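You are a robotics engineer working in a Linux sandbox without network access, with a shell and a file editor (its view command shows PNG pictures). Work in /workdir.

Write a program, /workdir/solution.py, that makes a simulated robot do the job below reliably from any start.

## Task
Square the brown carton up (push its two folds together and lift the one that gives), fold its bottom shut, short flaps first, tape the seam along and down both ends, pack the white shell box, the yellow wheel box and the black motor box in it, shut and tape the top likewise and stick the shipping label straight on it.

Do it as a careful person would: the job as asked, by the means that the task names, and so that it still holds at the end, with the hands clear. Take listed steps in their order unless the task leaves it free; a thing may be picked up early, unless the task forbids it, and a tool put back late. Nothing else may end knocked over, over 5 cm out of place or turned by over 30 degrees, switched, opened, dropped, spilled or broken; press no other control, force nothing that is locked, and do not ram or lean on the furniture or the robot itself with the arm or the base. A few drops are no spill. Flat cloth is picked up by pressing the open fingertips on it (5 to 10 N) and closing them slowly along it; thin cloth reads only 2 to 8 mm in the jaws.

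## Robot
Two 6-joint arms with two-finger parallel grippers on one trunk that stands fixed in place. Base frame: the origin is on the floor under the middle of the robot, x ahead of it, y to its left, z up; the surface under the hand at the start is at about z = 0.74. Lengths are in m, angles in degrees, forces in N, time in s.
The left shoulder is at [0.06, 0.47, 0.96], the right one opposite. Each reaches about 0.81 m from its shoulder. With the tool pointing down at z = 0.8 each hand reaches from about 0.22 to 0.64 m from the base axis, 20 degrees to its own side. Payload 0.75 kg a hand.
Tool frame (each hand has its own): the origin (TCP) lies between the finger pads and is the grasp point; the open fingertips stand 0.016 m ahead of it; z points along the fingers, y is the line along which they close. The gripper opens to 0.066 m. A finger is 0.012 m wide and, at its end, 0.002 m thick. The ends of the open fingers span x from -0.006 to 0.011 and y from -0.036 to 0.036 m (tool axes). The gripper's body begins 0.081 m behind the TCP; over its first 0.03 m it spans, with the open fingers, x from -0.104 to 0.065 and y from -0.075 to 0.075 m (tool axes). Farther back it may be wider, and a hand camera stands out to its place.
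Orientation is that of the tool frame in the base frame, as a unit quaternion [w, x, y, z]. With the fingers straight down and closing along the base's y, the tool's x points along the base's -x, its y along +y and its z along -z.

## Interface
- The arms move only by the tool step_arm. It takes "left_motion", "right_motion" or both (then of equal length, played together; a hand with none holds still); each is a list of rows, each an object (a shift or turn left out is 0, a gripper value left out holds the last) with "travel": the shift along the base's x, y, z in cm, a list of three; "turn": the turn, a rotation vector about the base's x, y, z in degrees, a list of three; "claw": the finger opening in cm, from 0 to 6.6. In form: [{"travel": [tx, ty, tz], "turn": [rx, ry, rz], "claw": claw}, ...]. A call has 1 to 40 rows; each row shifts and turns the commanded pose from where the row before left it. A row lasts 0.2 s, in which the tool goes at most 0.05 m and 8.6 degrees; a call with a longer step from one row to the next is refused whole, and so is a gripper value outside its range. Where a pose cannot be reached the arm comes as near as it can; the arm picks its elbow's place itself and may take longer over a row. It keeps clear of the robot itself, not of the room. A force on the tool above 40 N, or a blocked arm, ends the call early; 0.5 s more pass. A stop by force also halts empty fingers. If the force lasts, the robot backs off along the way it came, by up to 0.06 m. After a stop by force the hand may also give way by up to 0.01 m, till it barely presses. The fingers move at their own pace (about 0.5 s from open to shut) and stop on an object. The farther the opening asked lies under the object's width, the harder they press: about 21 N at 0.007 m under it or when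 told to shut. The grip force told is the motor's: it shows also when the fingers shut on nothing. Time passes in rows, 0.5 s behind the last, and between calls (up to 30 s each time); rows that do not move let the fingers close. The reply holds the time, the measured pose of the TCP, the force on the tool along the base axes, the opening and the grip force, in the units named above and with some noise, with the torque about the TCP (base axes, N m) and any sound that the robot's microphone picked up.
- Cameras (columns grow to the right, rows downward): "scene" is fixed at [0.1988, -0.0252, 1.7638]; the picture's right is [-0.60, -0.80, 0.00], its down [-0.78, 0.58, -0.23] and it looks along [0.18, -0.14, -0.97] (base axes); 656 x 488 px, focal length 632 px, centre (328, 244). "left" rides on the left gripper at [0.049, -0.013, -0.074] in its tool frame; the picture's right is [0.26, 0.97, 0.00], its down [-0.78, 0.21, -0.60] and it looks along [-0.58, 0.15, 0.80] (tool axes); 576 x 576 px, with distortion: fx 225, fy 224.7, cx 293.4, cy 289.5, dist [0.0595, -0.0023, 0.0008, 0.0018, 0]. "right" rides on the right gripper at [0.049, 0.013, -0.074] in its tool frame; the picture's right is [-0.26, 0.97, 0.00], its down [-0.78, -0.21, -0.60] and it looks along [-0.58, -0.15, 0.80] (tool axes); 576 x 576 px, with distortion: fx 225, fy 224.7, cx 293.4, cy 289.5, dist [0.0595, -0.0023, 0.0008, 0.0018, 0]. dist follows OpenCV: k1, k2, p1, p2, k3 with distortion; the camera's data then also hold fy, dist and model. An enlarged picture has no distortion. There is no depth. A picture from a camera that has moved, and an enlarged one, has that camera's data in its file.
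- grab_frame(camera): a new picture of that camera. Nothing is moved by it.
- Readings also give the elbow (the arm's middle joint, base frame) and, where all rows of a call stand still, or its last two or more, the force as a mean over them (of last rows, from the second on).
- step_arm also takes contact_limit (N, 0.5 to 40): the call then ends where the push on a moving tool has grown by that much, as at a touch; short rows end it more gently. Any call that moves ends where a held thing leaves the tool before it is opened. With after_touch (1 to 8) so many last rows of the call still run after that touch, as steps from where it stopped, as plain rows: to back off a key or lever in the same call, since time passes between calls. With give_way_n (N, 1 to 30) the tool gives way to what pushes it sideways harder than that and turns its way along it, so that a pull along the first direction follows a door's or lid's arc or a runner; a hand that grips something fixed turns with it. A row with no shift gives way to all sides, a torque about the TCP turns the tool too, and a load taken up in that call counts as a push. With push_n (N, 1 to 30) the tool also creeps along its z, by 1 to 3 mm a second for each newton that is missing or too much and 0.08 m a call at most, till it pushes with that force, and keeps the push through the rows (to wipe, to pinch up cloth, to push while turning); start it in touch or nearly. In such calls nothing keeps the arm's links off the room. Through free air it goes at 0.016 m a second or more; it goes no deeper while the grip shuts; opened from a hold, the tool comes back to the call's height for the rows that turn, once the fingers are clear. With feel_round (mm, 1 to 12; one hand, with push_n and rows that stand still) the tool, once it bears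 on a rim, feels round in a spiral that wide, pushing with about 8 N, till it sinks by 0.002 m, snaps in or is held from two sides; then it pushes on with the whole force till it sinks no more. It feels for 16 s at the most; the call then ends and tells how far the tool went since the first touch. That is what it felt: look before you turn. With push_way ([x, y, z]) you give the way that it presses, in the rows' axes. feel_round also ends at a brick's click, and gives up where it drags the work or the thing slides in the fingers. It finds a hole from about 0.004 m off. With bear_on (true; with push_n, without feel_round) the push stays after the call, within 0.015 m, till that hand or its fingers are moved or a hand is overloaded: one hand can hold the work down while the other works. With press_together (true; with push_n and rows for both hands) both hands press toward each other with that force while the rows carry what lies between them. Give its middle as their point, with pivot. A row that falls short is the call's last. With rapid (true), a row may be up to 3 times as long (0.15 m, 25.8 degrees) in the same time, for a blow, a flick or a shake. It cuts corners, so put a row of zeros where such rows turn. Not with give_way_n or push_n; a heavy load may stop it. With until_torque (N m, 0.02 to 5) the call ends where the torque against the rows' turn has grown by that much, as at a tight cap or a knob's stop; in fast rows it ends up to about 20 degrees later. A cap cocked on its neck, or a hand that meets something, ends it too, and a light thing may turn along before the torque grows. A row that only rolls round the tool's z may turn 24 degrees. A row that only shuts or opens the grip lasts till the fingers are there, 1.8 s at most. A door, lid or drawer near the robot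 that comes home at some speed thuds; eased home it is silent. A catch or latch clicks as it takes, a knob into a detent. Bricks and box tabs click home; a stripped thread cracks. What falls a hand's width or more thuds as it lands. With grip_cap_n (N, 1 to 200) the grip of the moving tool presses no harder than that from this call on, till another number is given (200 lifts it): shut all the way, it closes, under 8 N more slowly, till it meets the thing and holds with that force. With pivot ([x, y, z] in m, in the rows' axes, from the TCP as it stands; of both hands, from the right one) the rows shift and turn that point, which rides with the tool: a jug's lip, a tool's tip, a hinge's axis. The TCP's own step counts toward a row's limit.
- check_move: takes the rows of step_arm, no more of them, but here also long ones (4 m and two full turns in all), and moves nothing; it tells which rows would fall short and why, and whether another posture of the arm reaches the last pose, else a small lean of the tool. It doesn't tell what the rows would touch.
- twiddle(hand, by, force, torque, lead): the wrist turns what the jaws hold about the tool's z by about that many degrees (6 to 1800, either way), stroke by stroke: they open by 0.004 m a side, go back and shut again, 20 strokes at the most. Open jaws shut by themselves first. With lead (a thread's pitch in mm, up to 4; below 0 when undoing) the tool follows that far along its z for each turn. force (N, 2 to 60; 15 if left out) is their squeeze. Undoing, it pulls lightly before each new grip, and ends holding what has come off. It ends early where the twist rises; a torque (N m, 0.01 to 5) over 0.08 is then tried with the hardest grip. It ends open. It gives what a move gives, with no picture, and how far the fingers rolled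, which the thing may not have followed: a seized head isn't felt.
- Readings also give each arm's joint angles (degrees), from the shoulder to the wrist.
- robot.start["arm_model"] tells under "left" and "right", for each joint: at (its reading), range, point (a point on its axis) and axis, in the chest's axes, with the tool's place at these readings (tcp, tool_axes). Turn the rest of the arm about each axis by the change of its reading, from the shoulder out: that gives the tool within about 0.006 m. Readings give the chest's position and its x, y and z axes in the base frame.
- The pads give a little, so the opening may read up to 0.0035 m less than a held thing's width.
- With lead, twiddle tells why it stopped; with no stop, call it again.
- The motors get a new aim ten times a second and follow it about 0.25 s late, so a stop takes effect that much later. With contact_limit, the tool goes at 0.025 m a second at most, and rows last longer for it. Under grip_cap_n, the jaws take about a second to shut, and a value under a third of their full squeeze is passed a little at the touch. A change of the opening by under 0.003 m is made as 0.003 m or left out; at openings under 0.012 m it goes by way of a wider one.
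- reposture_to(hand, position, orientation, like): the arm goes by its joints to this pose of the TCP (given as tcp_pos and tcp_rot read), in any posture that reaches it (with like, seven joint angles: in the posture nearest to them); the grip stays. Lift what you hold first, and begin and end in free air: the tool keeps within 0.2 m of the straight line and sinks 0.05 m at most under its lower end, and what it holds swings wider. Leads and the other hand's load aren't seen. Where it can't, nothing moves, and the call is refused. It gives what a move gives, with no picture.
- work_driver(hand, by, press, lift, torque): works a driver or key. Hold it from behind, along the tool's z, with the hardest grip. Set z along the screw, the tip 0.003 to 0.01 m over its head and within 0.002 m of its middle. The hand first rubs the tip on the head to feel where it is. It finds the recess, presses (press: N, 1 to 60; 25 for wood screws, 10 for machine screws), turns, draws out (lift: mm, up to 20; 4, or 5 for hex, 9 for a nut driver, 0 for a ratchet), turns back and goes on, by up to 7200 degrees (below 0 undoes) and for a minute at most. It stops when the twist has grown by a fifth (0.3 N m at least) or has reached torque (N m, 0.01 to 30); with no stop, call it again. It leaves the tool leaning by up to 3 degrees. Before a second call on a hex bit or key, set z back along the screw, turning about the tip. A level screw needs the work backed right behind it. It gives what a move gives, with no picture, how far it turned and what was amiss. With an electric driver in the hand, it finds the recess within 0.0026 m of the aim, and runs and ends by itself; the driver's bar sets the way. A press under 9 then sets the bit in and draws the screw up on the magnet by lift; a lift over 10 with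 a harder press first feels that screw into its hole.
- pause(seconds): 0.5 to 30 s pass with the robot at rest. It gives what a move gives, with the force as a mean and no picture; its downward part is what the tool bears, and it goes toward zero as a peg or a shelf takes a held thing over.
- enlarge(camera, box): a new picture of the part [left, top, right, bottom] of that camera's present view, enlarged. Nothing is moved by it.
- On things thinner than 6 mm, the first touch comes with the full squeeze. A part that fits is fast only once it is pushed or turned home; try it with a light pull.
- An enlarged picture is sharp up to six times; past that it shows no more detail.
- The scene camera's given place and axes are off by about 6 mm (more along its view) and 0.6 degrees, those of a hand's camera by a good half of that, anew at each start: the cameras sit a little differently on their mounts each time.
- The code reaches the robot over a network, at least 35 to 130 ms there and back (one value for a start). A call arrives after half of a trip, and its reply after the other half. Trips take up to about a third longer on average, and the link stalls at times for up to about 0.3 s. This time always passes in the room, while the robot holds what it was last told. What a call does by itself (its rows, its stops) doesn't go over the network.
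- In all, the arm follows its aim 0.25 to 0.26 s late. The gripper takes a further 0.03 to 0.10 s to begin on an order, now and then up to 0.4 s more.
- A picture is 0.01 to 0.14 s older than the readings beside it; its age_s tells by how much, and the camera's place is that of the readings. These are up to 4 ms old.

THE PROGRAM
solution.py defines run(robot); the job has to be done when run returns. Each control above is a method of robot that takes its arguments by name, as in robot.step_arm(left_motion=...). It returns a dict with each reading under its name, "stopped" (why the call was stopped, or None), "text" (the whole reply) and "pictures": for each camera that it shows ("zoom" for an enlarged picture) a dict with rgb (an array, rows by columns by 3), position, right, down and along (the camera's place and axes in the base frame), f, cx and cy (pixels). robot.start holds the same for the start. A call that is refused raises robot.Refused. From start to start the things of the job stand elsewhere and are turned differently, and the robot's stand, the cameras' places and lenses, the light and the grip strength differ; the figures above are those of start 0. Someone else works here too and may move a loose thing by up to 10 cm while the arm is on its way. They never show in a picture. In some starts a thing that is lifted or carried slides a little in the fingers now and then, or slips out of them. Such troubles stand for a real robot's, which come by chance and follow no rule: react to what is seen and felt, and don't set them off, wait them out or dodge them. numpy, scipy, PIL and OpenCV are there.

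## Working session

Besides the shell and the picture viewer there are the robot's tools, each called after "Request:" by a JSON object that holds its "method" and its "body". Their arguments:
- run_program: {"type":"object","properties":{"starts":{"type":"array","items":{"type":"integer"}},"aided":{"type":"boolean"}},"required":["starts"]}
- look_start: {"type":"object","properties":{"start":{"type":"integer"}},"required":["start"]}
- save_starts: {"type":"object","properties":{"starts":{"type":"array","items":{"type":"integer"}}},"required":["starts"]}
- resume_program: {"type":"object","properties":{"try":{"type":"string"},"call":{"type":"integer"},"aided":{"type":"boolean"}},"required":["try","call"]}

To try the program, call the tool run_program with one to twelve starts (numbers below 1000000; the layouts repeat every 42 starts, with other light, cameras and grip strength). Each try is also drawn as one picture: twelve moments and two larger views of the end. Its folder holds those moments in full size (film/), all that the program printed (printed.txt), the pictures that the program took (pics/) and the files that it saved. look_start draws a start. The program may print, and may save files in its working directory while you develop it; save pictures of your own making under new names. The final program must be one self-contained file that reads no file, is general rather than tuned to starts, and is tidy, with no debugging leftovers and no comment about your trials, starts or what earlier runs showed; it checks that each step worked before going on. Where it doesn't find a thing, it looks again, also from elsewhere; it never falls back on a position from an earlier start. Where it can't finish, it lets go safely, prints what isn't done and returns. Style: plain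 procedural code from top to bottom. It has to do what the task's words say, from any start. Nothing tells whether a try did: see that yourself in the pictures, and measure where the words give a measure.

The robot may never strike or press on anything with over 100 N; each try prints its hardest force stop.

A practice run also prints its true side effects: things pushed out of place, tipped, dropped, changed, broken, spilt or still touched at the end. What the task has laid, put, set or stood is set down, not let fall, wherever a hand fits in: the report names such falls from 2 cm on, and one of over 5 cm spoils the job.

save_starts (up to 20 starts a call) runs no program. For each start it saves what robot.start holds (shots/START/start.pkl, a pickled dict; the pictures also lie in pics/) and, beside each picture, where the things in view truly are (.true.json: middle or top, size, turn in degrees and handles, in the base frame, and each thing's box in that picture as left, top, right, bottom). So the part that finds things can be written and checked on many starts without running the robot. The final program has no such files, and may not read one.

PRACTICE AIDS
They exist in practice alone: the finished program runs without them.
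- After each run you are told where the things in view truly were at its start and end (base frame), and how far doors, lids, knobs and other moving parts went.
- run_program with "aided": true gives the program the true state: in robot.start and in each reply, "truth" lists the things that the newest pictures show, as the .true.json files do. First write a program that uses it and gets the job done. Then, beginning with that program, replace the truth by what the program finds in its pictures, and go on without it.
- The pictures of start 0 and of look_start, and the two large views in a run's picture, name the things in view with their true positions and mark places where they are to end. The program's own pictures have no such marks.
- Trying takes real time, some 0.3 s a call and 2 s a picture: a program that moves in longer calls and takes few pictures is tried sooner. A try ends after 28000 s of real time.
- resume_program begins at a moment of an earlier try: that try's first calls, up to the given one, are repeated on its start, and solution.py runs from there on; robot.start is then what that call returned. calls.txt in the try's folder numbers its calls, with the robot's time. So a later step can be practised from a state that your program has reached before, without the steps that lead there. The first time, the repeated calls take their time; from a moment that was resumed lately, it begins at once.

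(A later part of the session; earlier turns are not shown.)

```bash
cd /workdir; ls; ls dev runs; wc -l dev/*.py; cat dev/core.py
```

```text
dev
pics
runs
shots
solution.py
start0
dev:
close.py
core.py
dbg.py
gundbg.py
ident.py
ik.py
kin.py
mk.sh
out
sheet.py
t.py
tools.py
v.sh
x.py

runs:
004_start0
005_start0
006_start0
007_start0
008_start0
009_start0
010_start0
011_start20
012_start20
013_start31
014_start31
015_start31
016_start31
017_start31
018_start31
019_start31
020_start31
021_start31
022_start31
023_start31
024_start31
025_start31
026_start31
027_start31
028_start31
029_start31
030_start31
031_start31
032_start16
032_start31
032_start5
033_start31
034_start31
035_start31
036_start31
037_start31
038_start31
   27 dev/close.py
  214 dev/core.py
  141 dev/dbg.py
   11 dev/gundbg.py
   23 dev/ident.py
    9 dev/ik.py
   39 dev/kin.py
   15 dev/sheet.py
    9 dev/t.py
   30 dev/tools.py
   35 dev/x.py
  553 total
import math
import numpy as np
import cv2
from scipy.spatial.transform import Rotation

HANDS = ("left", "right")
UP = np.array([0.0, 0.0, 1.0])
S = {}  # the robot, its last readings and the poses that it was last told


def unit(v):
    v = np.asarray(v, float)
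    return v / np.linalg.norm(v)


def rot(axis, degrees):
    return Rotation.from_rotvec(unit(axis) * math.radians(degrees)).as_matrix()


def rotvec(R):
    return np.degrees(Rotation.from_matrix(R).as_rotvec())


def from_rotvec(v):
    return Rotation.from_rotvec(np.radians(v)).as_matrix()


def tool_axes(z, y):
    """Tool orientation with the fingers along z, closing along y as nearly as may be."""
    z = unit(z)
    y = unit(np.asarray(y, float) - z * np.dot(y, z))
    return np.column_stack([np.cross(y, z), y, z])


def heading(degrees):
    return np.array([math.cos(math.radians(degrees)), math.sin(math.radians(degrees)), 0.0])


def bearing(v):
    return math.degrees(math.atan2(v[1], v[0]))


def slant(toward, tilt, roll=0.0):
    """Tool orientation that points down, tilted toward a bearing; unrolled, the fingers close level."""
    return rot(UP, toward) @ rot([0, 1, 0], 180 - tilt) @ rot(UP, roll)


DOWN = tool_axes([0, 0, -1], [0, 1, 0])


def note(reply):
    if "left_tcp_pos" in reply:
        S["last"] = reply
    if "truth" in reply:
        S["truth"] = reply["truth"]
    return reply


def pose(hand):
    w, x, y, z = S["last"][hand + "_tcp_rot"]
    return np.array(S["last"][hand + "_tcp_pos"]), Rotation.from_quat([x, y, z, w]).as_matrix()


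def force(hand):
    return np.array(S["last"][hand + "_ft_force"])


def opening(hand):
    return S["last"][hand + "_opening"]


def joints(hand):
    return np.array(S["last"][hand + "_joint angles"])


def begin(robot):
    S.clear()
    S["robot"] = robot
    note(robot.start)
    S["aim"] = {h: pose(h) for h in HANDS}
    S["told"] = {h: pose(h) for h in HANDS}
    S["rub"] = {h: np.zeros(6) for h in HANDS}
    S["trim"] = {h: np.zeros(3) for h in HANDS}
    S["bent"] = {h: None for h in HANDS}


def between(start, end, share):
    return start[0] + (end[0] - start[0]) * share, from_rotvec(rotvec(end[1] @ start[1].T) * share) @ start[1]


def command_for(hand, p, R):
    """The pose to ask for, so that the arm gets to the wanted one in spite of its friction and sag."""
    p = p + S["trim"][hand]
    q = solve_arm(hand, p, R)
    if q is None:
        return p, R
    if S["bent"][hand] is not None:
        step = (q - S["bent"][hand] + 180) % 360 - 180
        S["rub"][hand] = np.clip(S["rub"][hand] + step / 0.1, -1, 1)
    S["bent"][hand] = q
    upper, fore = math.cos(math.radians(90 - UPPER_BEND - q[1])), math.cos(math.radians(90 - q[1] - q[2]))
    ahead = R[:, 2] @ heading(q[0] if hand == "right" else -q[0])
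    sag = np.array([0, 1.2 * upper + 0.85 * fore + 0.2 * ahead, 0.35 * fore, 0, 0.1 * ahead, 0])
    return arm_pose(hand, q + FRICTION * S["rub"][hand] - sag)


def follow(ways, speed=0.16, spin=36.0, claw=None, **options):
    """Leads the hands through lists of poses of equal length, played together; tells why it ended early."""
    hands = list(ways)
    ways = {h: [S["aim"][h]] + [(np.asarray(p, float), R) for p, R in ways[h]] for h in hands}
    told = {h: [S["told"][h]] for h in hands}
    for k in range(1, len(ways[hands[0]])):
        n = max(steps(ways[h][k - 1], ways[h][k], 0.2 * speed, 0.2 * spin) for h in hands)
        for i in range(1, n + 1):
            goal = {h: command_for(h, *between(ways[h][k - 1], ways[h][k], i / n)) for h in hands}
            parts = max(steps(told[h][-1], goal[h], 0.049, 8.5) for h in hands)
            for h in hands:
                told[h] += [between(told[h][-1], goal[h], j / parts) for j in range(1, parts + 1)]
    rows = {h: [{"travel": [float(v) for v in (q - p) * 100], "turn": [float(v) for v in rotvec(Q @ R.T)]}
                for (p, R), (q, Q) in zip(told[h], told[h][1:])] for h in hands}
    for h, width in (claw or {}).items():
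        rows[h][0]["claw"] = width * 100
    for first in range(0, len(rows[hands[0]]), 40):
        reply = note(S["robot"].step_arm(**{h + "_motion": rows[h][first:first + 40] for h in hands}, **options))
        if reply["stopped"] or "out of reach" in reply["text"]:
            for h in HANDS if reply["stopped"] else hands:
                S["aim"][h] = S["told"][h] = pose(h)
                S["trim"][h] = np.zeros(3)
            return reply["stopped"] or "out of reach"
    for h in hands:
        S["aim"][h], S["told"][h] = ways[h][-1], told[h][-1]
    return None


def steps(start, end, length, angle):
    return max(1, math.ceil(np.linalg.norm(end[0] - start[0]) / length - 1e-6),
               math.ceil(np.linalg.norm(rotvec(end[1] @ start[1].T)) / angle - 1e-6))


def go(hand, p=None, R=None, claw=None, **options):
    p = S["aim"][hand][0] if p is None else p
    R = S["aim"][hand][1] if R is None else R
    return follow({hand: [(p, R)]}, claw=None if claw is None else {hand: claw}, **options)


def shift(hand, by, **options):
    return go(hand, S["aim"][hand][0] + np.asarray(by, float), **options)


def grip(hand, width, **options):
    note(S["robot"].step_arm(**{hand + "_motion": [{"claw": width * 100}, {}, {}]}, **options))
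    return opening(hand)


def picture(camera):
    return note(S["robot"].grab_frame(camera=camera))["pictures"][camera]


def project(pic, points):
    d = np.asarray(points, float) - pic["position"]
    depth = np.maximum(d @ pic["along"], 1e-3)
    x, y = d @ pic["right"] / depth, d @ pic["down"] / depth
    if "dist" in pic:
        k1, k2, p1, p2, k3 = pic["dist"]
        r2 = np.minimum(x * x + y * y, 8.0)
        s = 1 + r2 * (k1 + r2 * (k2 + r2 * k3))
        x, y = (x * s + 2 * p1 * x * y + p2 * (r2 + 2 * x * x), y * s + p1 * (r2 + 2 * y * y) + 2 * p2 * x * y)
    return np.stack([pic["cx"] + pic["f"] * x, pic["cy"] + pic.get("fy", pic["f"]) * y], -1)


def rays(pic, pixels):
    pixels = np.asarray(pixels, float)
    u = (pixels[..., 0] - pic["cx"]) / pic["f"]
    v = (pixels[..., 1] - pic["cy"]) / pic.get("fy", pic["f"])
    x, y = u, v
    if "dist" in pic:
        k1, k2, p1, p2, k3 = pic["dist"]
        for _ in range(12):
            r2 = x * x + y * y
            s = 1 + r2 * (k1 + r2 * (k2 + r2 * k3))
            x, y = ((u - 2 * p1 * x * y - p2 * (r2 + 2 * x * x)) / s, (v - p1 * (r2 + 2 * y * y) - 2 * p2 * x * y) / s)
    return x[..., None] * pic["right"] + y[..., None] * pic["down"] + pic["along"]


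def on_level(pic, pixels, z):
    d = rays(pic, pixels)
    return pic["position"] + d * ((z - pic["position"][2]) / d[..., 2])[..., None]


def miss(hand):
    """How far the hand stands from where it is wanted."""
    return pose(hand)[0] - S["aim"][hand][0]


def settle(*hands, tolerance=0.0015, tries=2):
    """In free air: trims the commands till the hands really stand where they are wanted."""
    for _ in range(tries):
        off = [h for h in hands if np.linalg.norm(miss(h)) > tolerance]
        for h in off:
            S["trim"][h] = np.clip(S["trim"][h] - 0.9 * miss(h), -0.025, 0.025)
        if not off or follow({h: [S["aim"][h]] for h in off}):
            return


def reach(hand, p, R=None, **options):
    stopped = go(hand, p, R, **options)
    if not stopped:
        settle(hand)
    return stopped


def claws(**widths):
    rows = {h + "_motion": [{"claw": w * 100}, {}, {}] for h, w in widths.items()}
    note(S["robot"].step_arm(**rows))
```

```bash
cd /workdir; cat dev/kin.py dev/close.py dev/dbg.py dev/x.py dev/mk.sh dev/v.sh
```

```text
SHOULDER = {"left": np.array([0.06, 0.47, 0.96]), "right": np.array([0.06, -0.47, 0.96])}
UPPER_ARM, UPPER_BEND, FOREARM, HAND_LENGTH = 0.3059, 11.15, 0.3, 0.1997
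FRICTION = np.array([0.18, 0.8, 0.45, 0.21, 0.28, 0.2])  # degrees by which each joint trails its command
RANGES = np.array([[-175, 175], [-104, 70], [2, 178], [-175, 175], [-105, 126], [-175, 175]], float)


def solve_arm(hand, p, R, flip=False):
    """The six joint angles for a tool pose, or None where the wrist is out of reach."""
    side = 1 if hand == "right" else -1
    d = np.asarray(p) - HAND_LENGTH * R[:, 2] - SHOULDER[hand]
    span = np.linalg.norm(d)
    if not 0.05 < span < UPPER_ARM + FOREARM - 1e-4:
        return None
    pan = math.degrees(math.atan2(d[1], d[0]))
    rise = math.degrees(math.asin(d[2] / span))
    upper = rise + math.degrees(math.acos((UPPER_ARM ** 2 + span ** 2 - FOREARM ** 2) / (2 * UPPER_ARM * span)))
    fore = rise - math.degrees(math.acos((FOREARM ** 2 + span ** 2 - UPPER_ARM ** 2) / (2 * FOREARM * span)))
    lean = 90 - UPPER_BEND - upper
    M = (rot(UP, pan) @ rot([0, 1, 0], -fore)).T @ R
    bend = math.degrees(math.acos(np.clip(M[0, 2], -1, 1)))
    roll = math.degrees(math.atan2(M[1, 2], -M[2, 2]))
    if flip:
        bend, roll = -bend, roll - math.copysign(180, roll)
    N = (rot([1, 0, 0], roll) @ rot([0, 1, 0], bend)).T @ M
    twist = math.degrees(math.atan2(N[2, 1], N[1, 1]))
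    return np.array([side * pan, lean, 90 - fore - lean, side * roll, bend, side * twist])


def arm_pose(hand, q):
    side = 1 if hand == "right" else -1
    pan = side * q[0]
    upper, fore = math.radians(90 - UPPER_BEND - q[1]), math.radians(90 - q[1] - q[2])
    out = UPPER_ARM * math.cos(upper) + FOREARM * math.cos(fore)
    up = UPPER_ARM * math.sin(upper) + FOREARM * math.sin(fore)
    R = (rot(UP, pan) @ rot([0, 1, 0], -math.degrees(fore)) @ rot([1, 0, 0], side * q[3]) @ rot([0, 1, 0], q[4])
         @ rot([1, 0, 0], side * q[5]) @ rot([0, 1, 0], 90))
    return SHOULDER[hand] + out * heading(pan) + up * UP + HAND_LENGTH * R[:, 2], R


def fingertip(tip, R, side, width):
    """The tool pose that puts the tip of the finger on the given side at a point."""
    outward = R[:, 1] * np.sign(R[:, 1] @ side)
    return np.asarray(tip) - 0.016 * R[:, 2] - (width / 2 + 0.001) * outward, R


def leaning(out, tilt, camera):
    """Fingers one behind the other along out, the hand leaning outward, its camera on the given side."""
    z = -out * math.sin(math.radians(tilt)) - UP * math.cos(math.radians(tilt))
    R = tool_axes(z, out)
    return R if R[:, 0] @ camera > 0 else tool_axes(z, -out)


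def flap_way(hinge, out, R, width, angles, radius=0.054, lead=0.008):
    """Poses in which the outer finger's pad folds a flap in by these angles."""
    way = []
    for angle in angles:
        s, c = math.sin(math.radians(angle)), math.cos(math.radians(angle))
        depth = lead * np.clip(angle / 25, 0, 1) - 0.002
        way.append(fingertip(hinge + radius * (UP * c - out * s) - depth * (UP * s + out * c), R, out, width))
    return way


def lifted(place, by):
    return place[0] + by, place[1]

np.set_printoptions(precision=3, suppress=True, linewidth=200)
CAM_IN_TOOL = {"left": (np.array([0.049, -0.013, -0.074]), np.array([[0.26, 0.97, 0], [-0.78, 0.21, -0.6], [-0.58, 0.15, 0.8]])),
               "right": (np.array([0.049, 0.013, -0.074]), np.array([[-0.26, 0.97, 0], [-0.78, -0.21, -0.6], [-0.58, -0.15, 0.8]]))}


def dbg_cam(camera):
    if camera == "scene":
        if "scene_cam" not in S:
            pics = S["robot"].start.get("pictures", {})
            S["scene_cam"] = pics["scene"] if "scene" in pics else picture("scene")
        return S["scene_cam"], (656, 488)
    p, R = pose(camera)
    c, A = CAM_IN_TOOL[camera]
    return dict(position=p + R @ c, right=R @ A[0], down=R @ A[1], along=R @ A[2], f=225., cx=293., cy=289., dist=[.0595, -.0023, 0, 0, 0]), (576, 576)


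def zoom_at(camera, point, size):
    pic, (w, h) = dbg_cam(camera)
    c = project(pic, point)
    half = size / 2 * pic["f"] / np.dot(np.asarray(point) - pic["position"], pic["along"])
    hx, hy = min(half * w / h, w / 2), min(half, h / 2)
    c = np.clip(c, [hx, hy], [w - hx, h - hy])
    box = [int(c[0] - hx), int(c[1] - hy), int(c[0] + hx), int(c[1] + hy)]
    return note(S["robot"].enlarge(camera=camera, box=box))["pictures"]["zoom"]


def T(name):
    for t in S.get("truth", []):
        if t["name"] == name:
            S.setdefault("seen", {})[name] = t
            return t
    return S.get("seen", {}).get(name)


def show(tag="", hands=HANDS):
    out = "%-14s t=%.1f" % (tag, S["last"]["t"])
    for h in hands:
        p, R = pose(h)
        a, A = S["aim"][h]
        out += " | %s p=%s e=%s r=%s F=%s o=%.4f" % (h[0], p, np.round((p - a) * 1000).astype(int), np.round(rotvec(R @ A.T), 1), np.round(force(h), 1), opening(h))
    print(out, S["last"]["stopped"] or "")


def carton_state(tag=""):
    out = []
    for t in S.get("truth", []):
        n = t["name"]
        if n == "brown carton":
            out.insert(0, "c=%s yaw=%s tilt=%s" % (t["centre"], t["yaw"], t["tilt"]))
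        elif n.startswith("brown carton") and "now" in t:
            w = n.split()[2:]
            out.append("%s=%.1f" % ("".join(x[0] for x in w[:2]) if w[1] != "wall" else w[0][0] + "W", t["now"]))
    print("   ", tag, " ".join(out[:1] + sorted(out[1:])))


def sd(x): return math.sin(math.radians(x))
def cd(x): return math.cos(math.radians(x))
def P(name): return np.array(T("brown carton " + name)["centre"])
def A_(name):
    t = T("brown carton " + name)
    return t["now"] if t else None


import pickle, glob, copy, os, sys
LOG = []


class Counted:
    def __init__(self, robot):
        self._r = robot
        self.start = robot.start
        self.Refused = robot.Refused
        self.n = 0

    def snap(self):
        if "last" in S and "aim" in S:
            keep = {k: v for k, v in S.items() if k not in ("robot", "last", "truth", "scene_cam")}
            LOG.append((self.n, S["last"]["t"], np.r_[S["last"]["left_tcp_pos"], S["last"]["right_tcp_pos"]], pickle.dumps(keep)))

    def __getattr__(self, name):
        f = getattr(self._r, name)
        def call(**kw):
            self.snap()
            r = f(**kw)
            self.n += 1
            text = r.get("text", "") if isinstance(r, dict) else str(r)
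            open("texts.txt", "a").write("--- %d %s\n%s\n" % (self.n, name, text))
            if name not in ("grab_frame", "enlarge", "check_move"):
                odd = [l for l in text.splitlines() if not l.startswith(("t:", "left_", "right_", "chest", "truth", "stops so", "left joints", "right joints"))]
                if odd:
                    print("  !! call", self.n, " / ".join(odd)[:220])
            return r
        return call


def mark(name):
    print("## MARK", name, "call", S["robot"].n, "t=%.1f" % S["last"]["t"])


def run(robot):
    r = Counted(robot)
    begin(r)
    t = robot.start["t"]
    if t > 0.5:
        here = np.r_[robot.start["left_tcp_pos"], robot.start["right_tcp_pos"]]
        best = None
        for f in glob.glob("/workdir/runs/*/aims.pkl"):
            for n, tt, pp, keep in pickle.load(open(f, "rb")):
                d = abs(tt - t) + 100 * np.linalg.norm(pp - here)
                if best is None or d < best[0] - 1e-9 or (d < best[0] + 1e-9 and f == best[3]):
                    best = (d, n, keep, f)
        if best and best[0] < 1.0:
            old = pickle.loads(best[2])
            if "told" not in old:
                old["told"] = old.pop("aim")
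            S.update(old)
            r.n = globals().get("RESUME", best[1])
            print("restored", best[3][14:17], "call", best[1])
        else:
            print("no saved aim")
    try:
        body()
    finally:
        r.snap()
        pickle.dump(LOG, open("aims.pkl", "wb"))
        print("## END call", r.n)


def tube():
    """Standing carton from the truth: middle of the footprint, long-wall direction a, b, wall angle."""
    c = T("brown carton")
    a = rot(UP, c["yaw"])[:, 0]
    b = np.cross(UP, a)
    th = 90.0
    for t in S["truth"]:
        if t["name"].endswith(" wall") and "now" in t:
            th = 180 - t["now"] if "back" in t["name"] else t["now"]
    m = np.array(c["centre"]) + 0.0018 * b + 0.0715 * (a * cd(th) + b * sd(th))
    m[2] = 0.0
    return m, a, b, th
RESUME=104
SIDE={"left":-1,"right":1}
def st(t,hands=HANDS): 
    print("%-10s"%t," ".join("%s miss=%s F=%s"%(h[0],(miss(h)*1000).round(),force(h).round()) for h in hands),end=""); carton_state()
def body():
    picture("scene")
    m,a,b,th=tube()
    follow({h:[(S["aim"][h][0]+0.05*UP+SIDE[h]*0.02*a,S["aim"][h][1]),(S["aim"][h][0]+0.10*UP+SIDE[h]*0.06*a,S["aim"][h][1])] for h in HANDS})
    reach("left",[0.33,0.18,1.05],slant(-50,45)); 
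    R=tool_axes(-UP,-b); p=m-0.0735*b+0.98*UP
    follow({"right":[(p+0.05*UP,R)]},claw={"right":0.04}); settle("right"); go("right",p); grip("right",0.0)
    M=np.array([0.38,-0.10,0]); b2=heading(58)
    shift("right",[0,0,0.012]); go("right",M-0.0735*b2+0.992*UP,tool_axes(-UP,-b2),spin=25,speed=0.08); shift("right",[0,0,-0.014]); grip("right",0.04)
    go("right",M-0.09*b2+1.07*UP); picture("scene"); mark("turned")
    m,X,Y,th=tube(); rim=m+0.917*UP
    out={"left":-X,"right":X}; R={"left":leaning(-X,35,-Y),"right":leaning(X,28,Y)}
    def short(h,angs): return flap_way(rim+0.108*out[h]+(0.02*Y if h=="left" else -0.0*Y),out[h],R[h],0.04,angs)
    follow({h:[lifted(short(h,[35])[0],0.08*UP)] for h in HANDS},claw={h:0.04 for h in HANDS}); settle(*HANDS); st("above")
    follow({h:short(h,(35,50,65,80,98)) for h in HANDS},speed=0.08); st("shorts"); picture("scene"); mark("shorts")
    tipL=rim-0.0545*X+0.02*Y-0.014*UP
    RB=leaning(X,28,Y); RB=rot(RB[:,1]*np.sign(RB[:,1]@X),12)@RB
    print("lean",RB[:,2]@Y)
    def hold(dx,dz): return fingertip(rim+(-0.0525+dx)*X-0.018*Y+dz*UP,RB,-X,0.066)
    follow({"left":[fingertip(tipL,leaning(-X,45,-Y),-X,0.04)],"right":[lifted(S["aim"]["right"],0.07*UP+0.02*X)]}); st("r off")
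    follow({"right":[hold(0.03,0.08)]},claw={"right":0.066}); 
    follow({"right":[hold(0.02,0.035)]},speed=0.08); st("r 1")
    follow({"right":[hold(0.005,0.012)]},speed=0.08); st("r 2")
    follow({"right":[hold(0.0,-0.012)]},speed=0.08); st("r 3"); picture("scene"); picture("left")
    RL=leaning(Y,45,X)
    def long(angs): return flap_way(rim+0.072*Y-0.055*X,Y,RL,0.035,angs,radius=0.058)
    follow({"left":[lifted(S["aim"]["left"],0.07*UP-0.05*X),lifted(S["aim"]["left"],0.13*UP-0.06*X+0.04*Y)]}); st("l off"); mark("held")
    follow({"left":[lifted(long([-15])[0],0.06*UP)]},claw={"left":0.035}); settle("left"); follow({"left":long([-15])}); st("l ready")
    for angs in ((0,15),(30,),(45,)):
        follow({"left":long(angs)},speed=0.06); st("long %d"%angs[-1])
    picture("scene"); picture("right")
#!/bin/bash
# usage: mk.sh parts...   -> solution.py
cd /workdir; out=solution.py; : > $out
for p in "$@"; do cat dev/$p.py >> $out; echo >> $out; done
python3 -c "import ast;ast.parse(open('/workdir/solution.py').read())"
#!/bin/bash
# v.sh RUN cols scale  sel...   sel: -N = Nth picture from the end of pics/, fNN = film frame
cd /workdir; d=$(ls -d runs/$1_*); cols=$2; sc=$3; shift 3; fs=()
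for s in "$@"; do
 if [[ $s == f* ]]; then fs+=($(ls $d/film/${s:1}_*.png)); elif [[ $s == -* ]]; then fs+=($(ls $d/pics/*.png | sort -V | tail -n ${s:1} | head -1)); else fs+=($(ls $d/pics/$s*.png)); fi
done
python3 dev/sheet.py dev/out/a.png $cols $sc "${fs[@]}"
```

View /workdir/start0/pics/000_scene.png

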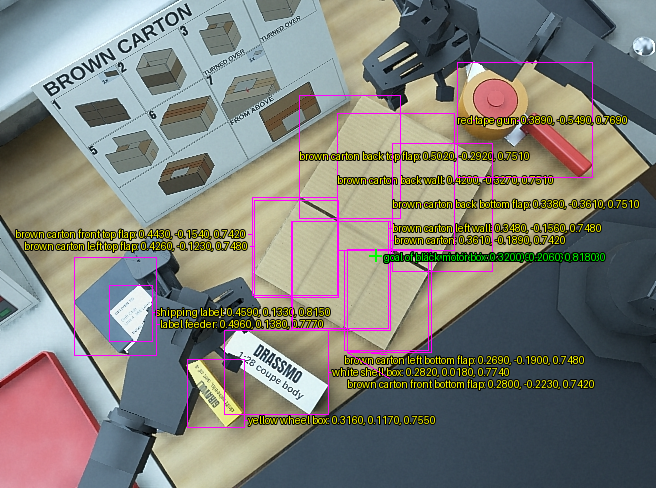

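```bash
cd /workdir; cat runs/038_start31/printed.txt | cut -c1-260; ls runs/038_start31 runs/038_start31/film runs/038_start31/pics; cat dev/tools.py dev/ik.py dev/gundbg.py; grep -n "def sync" -A14 runs/037_start31/solution.py
```

```text
restored 034 call 105
## MARK turned call 119 t=296.0
  !! call 120 right hand out of reach, approached as far as the arm can: row 12 (row 12: joint 6 at its end (1 is at the shoulder); short by 0.006 m and 6.0 degrees)
above      l miss=[0. 0. 0.] F=[-1.  8. -3.] r miss=[0. 0. 0.] F=[-8. -5. -6.]     c=[0.339, -0.165, 0.866] yaw=-29.0 tilt=90 bW=92.5 bb=-1.5 fb=1.1 ft=1.2 lW=87.5 lb=53.7 lt=-1.1 rW=87.5 rb=63.2 rt=-0.0
  !! call 121 right hand out of reach, approached as far as the arm can: row 1 (row 1: joint 6 at its end (1 is at the shoulder); short by 0.004 m and 5.0 degrees)
shorts     l miss=[0. 0. 0.] F=[-3.  7. -2.] r miss=[0. 0. 0.] F=[-9. -6. -4.]     c=[0.339, -0.165, 0.866] yaw=-29.0 tilt=90 bW=92.5 bb=-1.5 fb=1.1 ft=1.2 lW=87.5 lb=53.7 lt=-1.1 rW=87.5 rb=63.2 rt=-0.0
## MARK shorts call 122 t=299.9
lean 0.2079116908177593
  !! call 123 right hand out of reach, approached as far as the arm can: row 5 (row 5: joint 5 at its end (1 is at the shoulder); short by 0.007 m and 1.0 degrees)
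r off      l miss=[0. 0. 0.] F=[-3.  9.  2.] r miss=[0. 0. 0.] F=[ -7.  -2. -10.]     c=[0.337, -0.172, 0.866] yaw=-29.0 tilt=90 bW=92.6 bb=-1.4 bt=-0.3 fb=-1.1 ft=1.7 lW=87.4 lb=84.9 lt=-1.1 rW=87.4 rb=63.1
  !! call 124 right hand out of reach, approached as far as the arm can: row 1 (row 1: joint 6 at its end (1 is at the shoulder); short by 0.005 m and 2.0 degrees)
  !! call 125 right hand out of reach, approached as far as the arm can: row 1 (row 1: joint 6 at its end (1 is at the shoulder); short by 0.007 m and 3.0 degrees)
r 1        l miss=[ 0. -1. -0.] F=[-2.  7.  4.] r miss=[0. 0. 0.] F=[10.  6.  6.]     c=[0.337, -0.173, 0.866] yaw=-29.0 tilt=90 bW=92.6 bb=-1.4 bt=-0.3 fb=-1.1 ft=1.7 lW=87.4 lb=85.0 lt=-1.1 rW=87.4 rb=63.1
  !! call 126 right hand out of reach, approached as far as the arm can: row 1 (row 1: joint 6 at its end (1 is at the shoulder); short by 0.006 m and 2.0 degrees)
r 2        l miss=[ 0. -2. -0.] F=[-2.  7.  3.] r miss=[0. 0. 0.] F=[8. 4. 4.]     c=[0.337, -0.173, 0.866] yaw=-29.0 tilt=90 bW=92.6 bb=-1.4 bt=-0.3 fb=-1.1 ft=1.7 lW=87.4 lb=85.0 lt=-1.1 rW=87.4 rb=63.1
  !! call 127 right hand out of reach, approached as far as the arm can: row 1 (row 1: joint 6 at its end (1 is at the shoulder); short by 0.005 m and 2.0 degrees)
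r 3        l miss=[ 0. -2. -0.] F=[-3.  7.  2.] r miss=[0. 0. 0.] F=[11.  6.  6.]     c=[0.337, -0.173, 0.866] yaw=-29.0 tilt=90 bW=92.6 bb=-1.4 bt=-0.3 fb=-1.1 ft=1.7 lW=87.4 lb=85.0 lt=-1.1 rW=87.4 rb=63.1
l off      l miss=[ 1. -7.  4.] F=[ 2. -6. -1.] r miss=[-0.  0.  0.] F=[8. 6. 6.]     c=[0.336, -0.174, 0.866] yaw=-28.0 tilt=90 bW=93.2 bb=-1.4 bt=-0.3 fb=-1.1 lW=86.8 lb=53.8 lt=-1.1 rW=86.8 rb=63.0 rt=-0.0
## MARK held call 130 t=307.0
  !! call 131 left hand out of reach, approached as far as the arm can: row 12 (row 12: joint 6 at its end (1 is at the shoulder); short by 0.002 m and 4.0 degrees)
  !! call 132 left hand out of reach, approached as far as the arm can: row 1 (row 1: joint 6 at its end (1 is at the shoulder); short by 0.009 m and 3.0 degrees)
l ready    l miss=[0. 0. 0.] F=[  7. -10.   5.] r miss=[-1.  1. -1.] F=[10.  7.  6.]     c=[0.336, -0.174, 0.866] yaw=-28.0 tilt=90 bW=93.2 bb=-1.4 bt=-0.3 fb=-1.1 lW=86.8 lb=53.8 lt=-1.1 rW=86.8 rb=63.0 rt=-0.0
  !! call 133 left hand out of reach, approached as far as the arm can: row 1 (row 1: joint 6 at its end (1 is at the shoulder); short by 0.01 m and 3.0 degrees)
long 15    l miss=[0. 0. 0.] F=[  8. -10.   5.] r miss=[-1.  1. -0.] F=[8. 5. 4.]     c=[0.336, -0.174, 0.866] yaw=-28.0 tilt=90 bW=93.2 bb=-1.4 bt=-0.3 fb=-1.1 lW=86.8 lb=53.8 lt=-1.1 rW=86.8 rb=63.0 rt=-0.0
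  !! call 134 left hand out of reach, approached as far as the arm can: row 1 (row 1: joint 6 at its end (1 is at the shoulder); short by 0.011 m and 2.0 degrees)
long 30    l miss=[0. 0. 0.] F=[ 8. -9.  4.] r miss=[-1.  1. -0.] F=[8. 5. 3.]     c=[0.336, -0.174, 0.866] yaw=-28.0 tilt=90 bW=93.2 bb=-1.4 bt=-0.3 fb=-1.1 lW=86.8 lb=53.8 lt=-1.1 rW=86.8 rb=63.0 rt=-0.0
  !! call 135 left hand out of reach, approached as far as the arm can: row 1 (row 1: joint 6 at its end (1 is at the shoulder); short by 0.011 m and 1.0 degrees)
long 45    l miss=[0. 0. 0.] F=[ 7. -9.  4.] r miss=[-1.  1. -0.] F=[9. 5. 4.]     c=[0.336, -0.174, 0.866] yaw=-28.0 tilt=90 bW=93.2 bb=-1.4 bt=-0.3 fb=-1.1 lW=86.8 lb=53.8 lt=-1.1 rW=86.8 rb=63.0 rt=-0.0
## END call 137
runs/038_start31:
aims.pkl
calls.txt
film
film.png
pics
printed.txt
solution.py
texts.txt

runs/038_start31/film:
00_275s.png
01_277s.png
02_277s.png
03_293s.png
04_296s.png
05_296s.png
06_300s.png
07_300s.png
08_305s.png
09_313s.png
10_313s.png
11_313s.png

runs/038_start31/pics:
141_scene.json
141_scene.png
156_scene.json
156_scene.png
159_scene.json
159_scene.png
165_scene.json
165_scene.png
166_left.json
166_left.png
173_scene.json
173_scene.png
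174_right.json
174_right.png
import sys, json, glob, pickle, os
sys.path.insert(0,'/workdir/dev')
from core import *
from sheet import sheet
np.set_printoptions(precision=4, suppress=True, linewidth=200)
def load(path):
    d=json.load(open(path.replace('.png','.json')))
    pic={k:(np.array(v) if isinstance(v,list) else v) for k,v in d.items()}
    pic['rgb']=cv2.imread(path)[...,::-1].copy()
    return pic
def ortho(pic,x0,x1,y0,y1,z,res=0.001,grid=0.0):
    # up = +x, left = +y
    xs=np.arange(x1,x0,-res); ys=np.arange(y1,y0,-res)
    P=np.stack(np.broadcast_arrays(xs[:,None],ys[None,:],z),-1)
    uv=project(pic,P).astype(np.float32)
    im=cv2.remap(np.ascontiguousarray(pic['rgb'][...,::-1]),uv[...,0]-0.5,uv[...,1]-0.5,cv2.INTER_LINEAR)
    if grid:
        o=im.copy()
        for x in np.arange(np.ceil(x0/grid)*grid,x1,grid):
            r=int(round((x1-x)/res)); cv2.line(o,(0,r),(im.shape[1],r),(255,0,0),1); cv2.putText(im,'%.2f'%x,(2,r-2),0,0.35,(0,0,0),1);cv2.putText(o,'%.2f'%x,(2,r-2),0,0.35,(0,0,0),1)
        for y in np.arange(np.ceil(y0/grid)*grid,y1,grid):
            c=int(round((y1-y)/res)); cv2.line(o,(c,0),(c,im.shape[0]),(255,0,0),1); cv2.putText(im,'%.2f'%y,(c+2,10),0,0.35,(0,0,0),1);cv2.putText(o,'%.2f'%y,(c+2,10),0,0.35,(0,0,0),1)
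        im=cv2.addWeighted(im,0.7,o,0.3,0)
    return im
def truth(s):
    T={}
    for c in ['scene','left','right']:
        for t in json.load(open(f'/workdir/shots/{s}/pics/000_{c}.true.json'))['things']: T[t['name']]=t
    return T
def start(s): return pickle.load(open(f'/workdir/shots/{s}/start.pkl','rb'))
import sys; sys.path.insert(0,'/workdir/dev')
exec(open('/workdir/dev/core.py').read()); exec(open('/workdir/dev/kin.py').read())
np.set_printoptions(precision=3, suppress=True, linewidth=200)
def ok(q): return q is not None and bool(np.all(q>RANGES[:,0]) and np.all(q<RANGES[:,1]))
def J(hand,p,R,flip=False):
    q=solve_arm(hand,np.asarray(p,float),R,flip)
    return "none" if q is None else str(np.round(q).astype(int))+("" if ok(q) else " X")
def sd(x): return math.sin(math.radians(x))
def cd(x): return math.cos(math.radians(x))
def gun_truth():
    """roller centre and axes u, v, w from the truth (assumes v about the tool's y)"""
    t=T("red tape gun"); p,R=pose("right")
    c=np.array(t["centre"]); h=np.array(t["handles"][0])
    d=unit(c-h); w=-R[:,0]; w=unit(w-d*(w@d))
    u=rot(w,-10.7)@d; v=np.cross(w,u)
    return h+0.2354*u-0.033*v, np.column_stack([u,v,w])
def gs(tag):
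    t=T("red tape gun"); p,R=pose("right"); show(tag,("right",))
    r,G=gun_truth()
    print("      roller",r,"h in tool",R.T@(np.array(t["handles"][0])-p),"u in tool",R.T@G[:,0], "Tq",S["last"]["right_torque"], "carton",(T("brown carton") or {}).get("centre"), [l for l in S["last"]["text"].split("\n") if "sound" in l or "heard" in l])
398:def sync(h,p,R):
399-    q=solve_arm(h,p,R); q0=joints(h)[[0,1,3,4,5,6]]
400-    w=Rotation.from_matrix(R).as_quat()
401-    note(S["robot"].reposture_to(hand=h,position=[float(v) for v in p],orientation=[float(v) for v in (w[3],w[0],w[1],w[2])]))
402-    S["aim"][h]=S["told"][h]=(np.array(p),R); S["trim"][h]=np.zeros(3); S["bent"][h]=q; S["rub"][h]=np.sign(q-q0)
403-def body():
404-    sync("left",np.array([0.36,0.22,1.03]),slant(-90,53)); sync("right",np.array([0.36,-0.12,0.95]),DOWN); show("sync")
405-    out=[]
406-    for R,w in ((DOWN,0.066),(tool_axes([0,0,-1],[1,0,0]),0.066),(tool_axes([0,0,-1],[1,0,0]),0.0)):
407-        go("right",[0.36,-0.12,0.95],R,claw=w); grip("right",w)
408-        go("left",[0.36,0.2,1.04],slant(-90,53))
409-        z=zoom_at("left",pose("right")[0]+0.08*UP,0.3); out.append((z,pose("right")))
410-    pickle.dump(out,open("hand.pkl","wb"))
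411-
```

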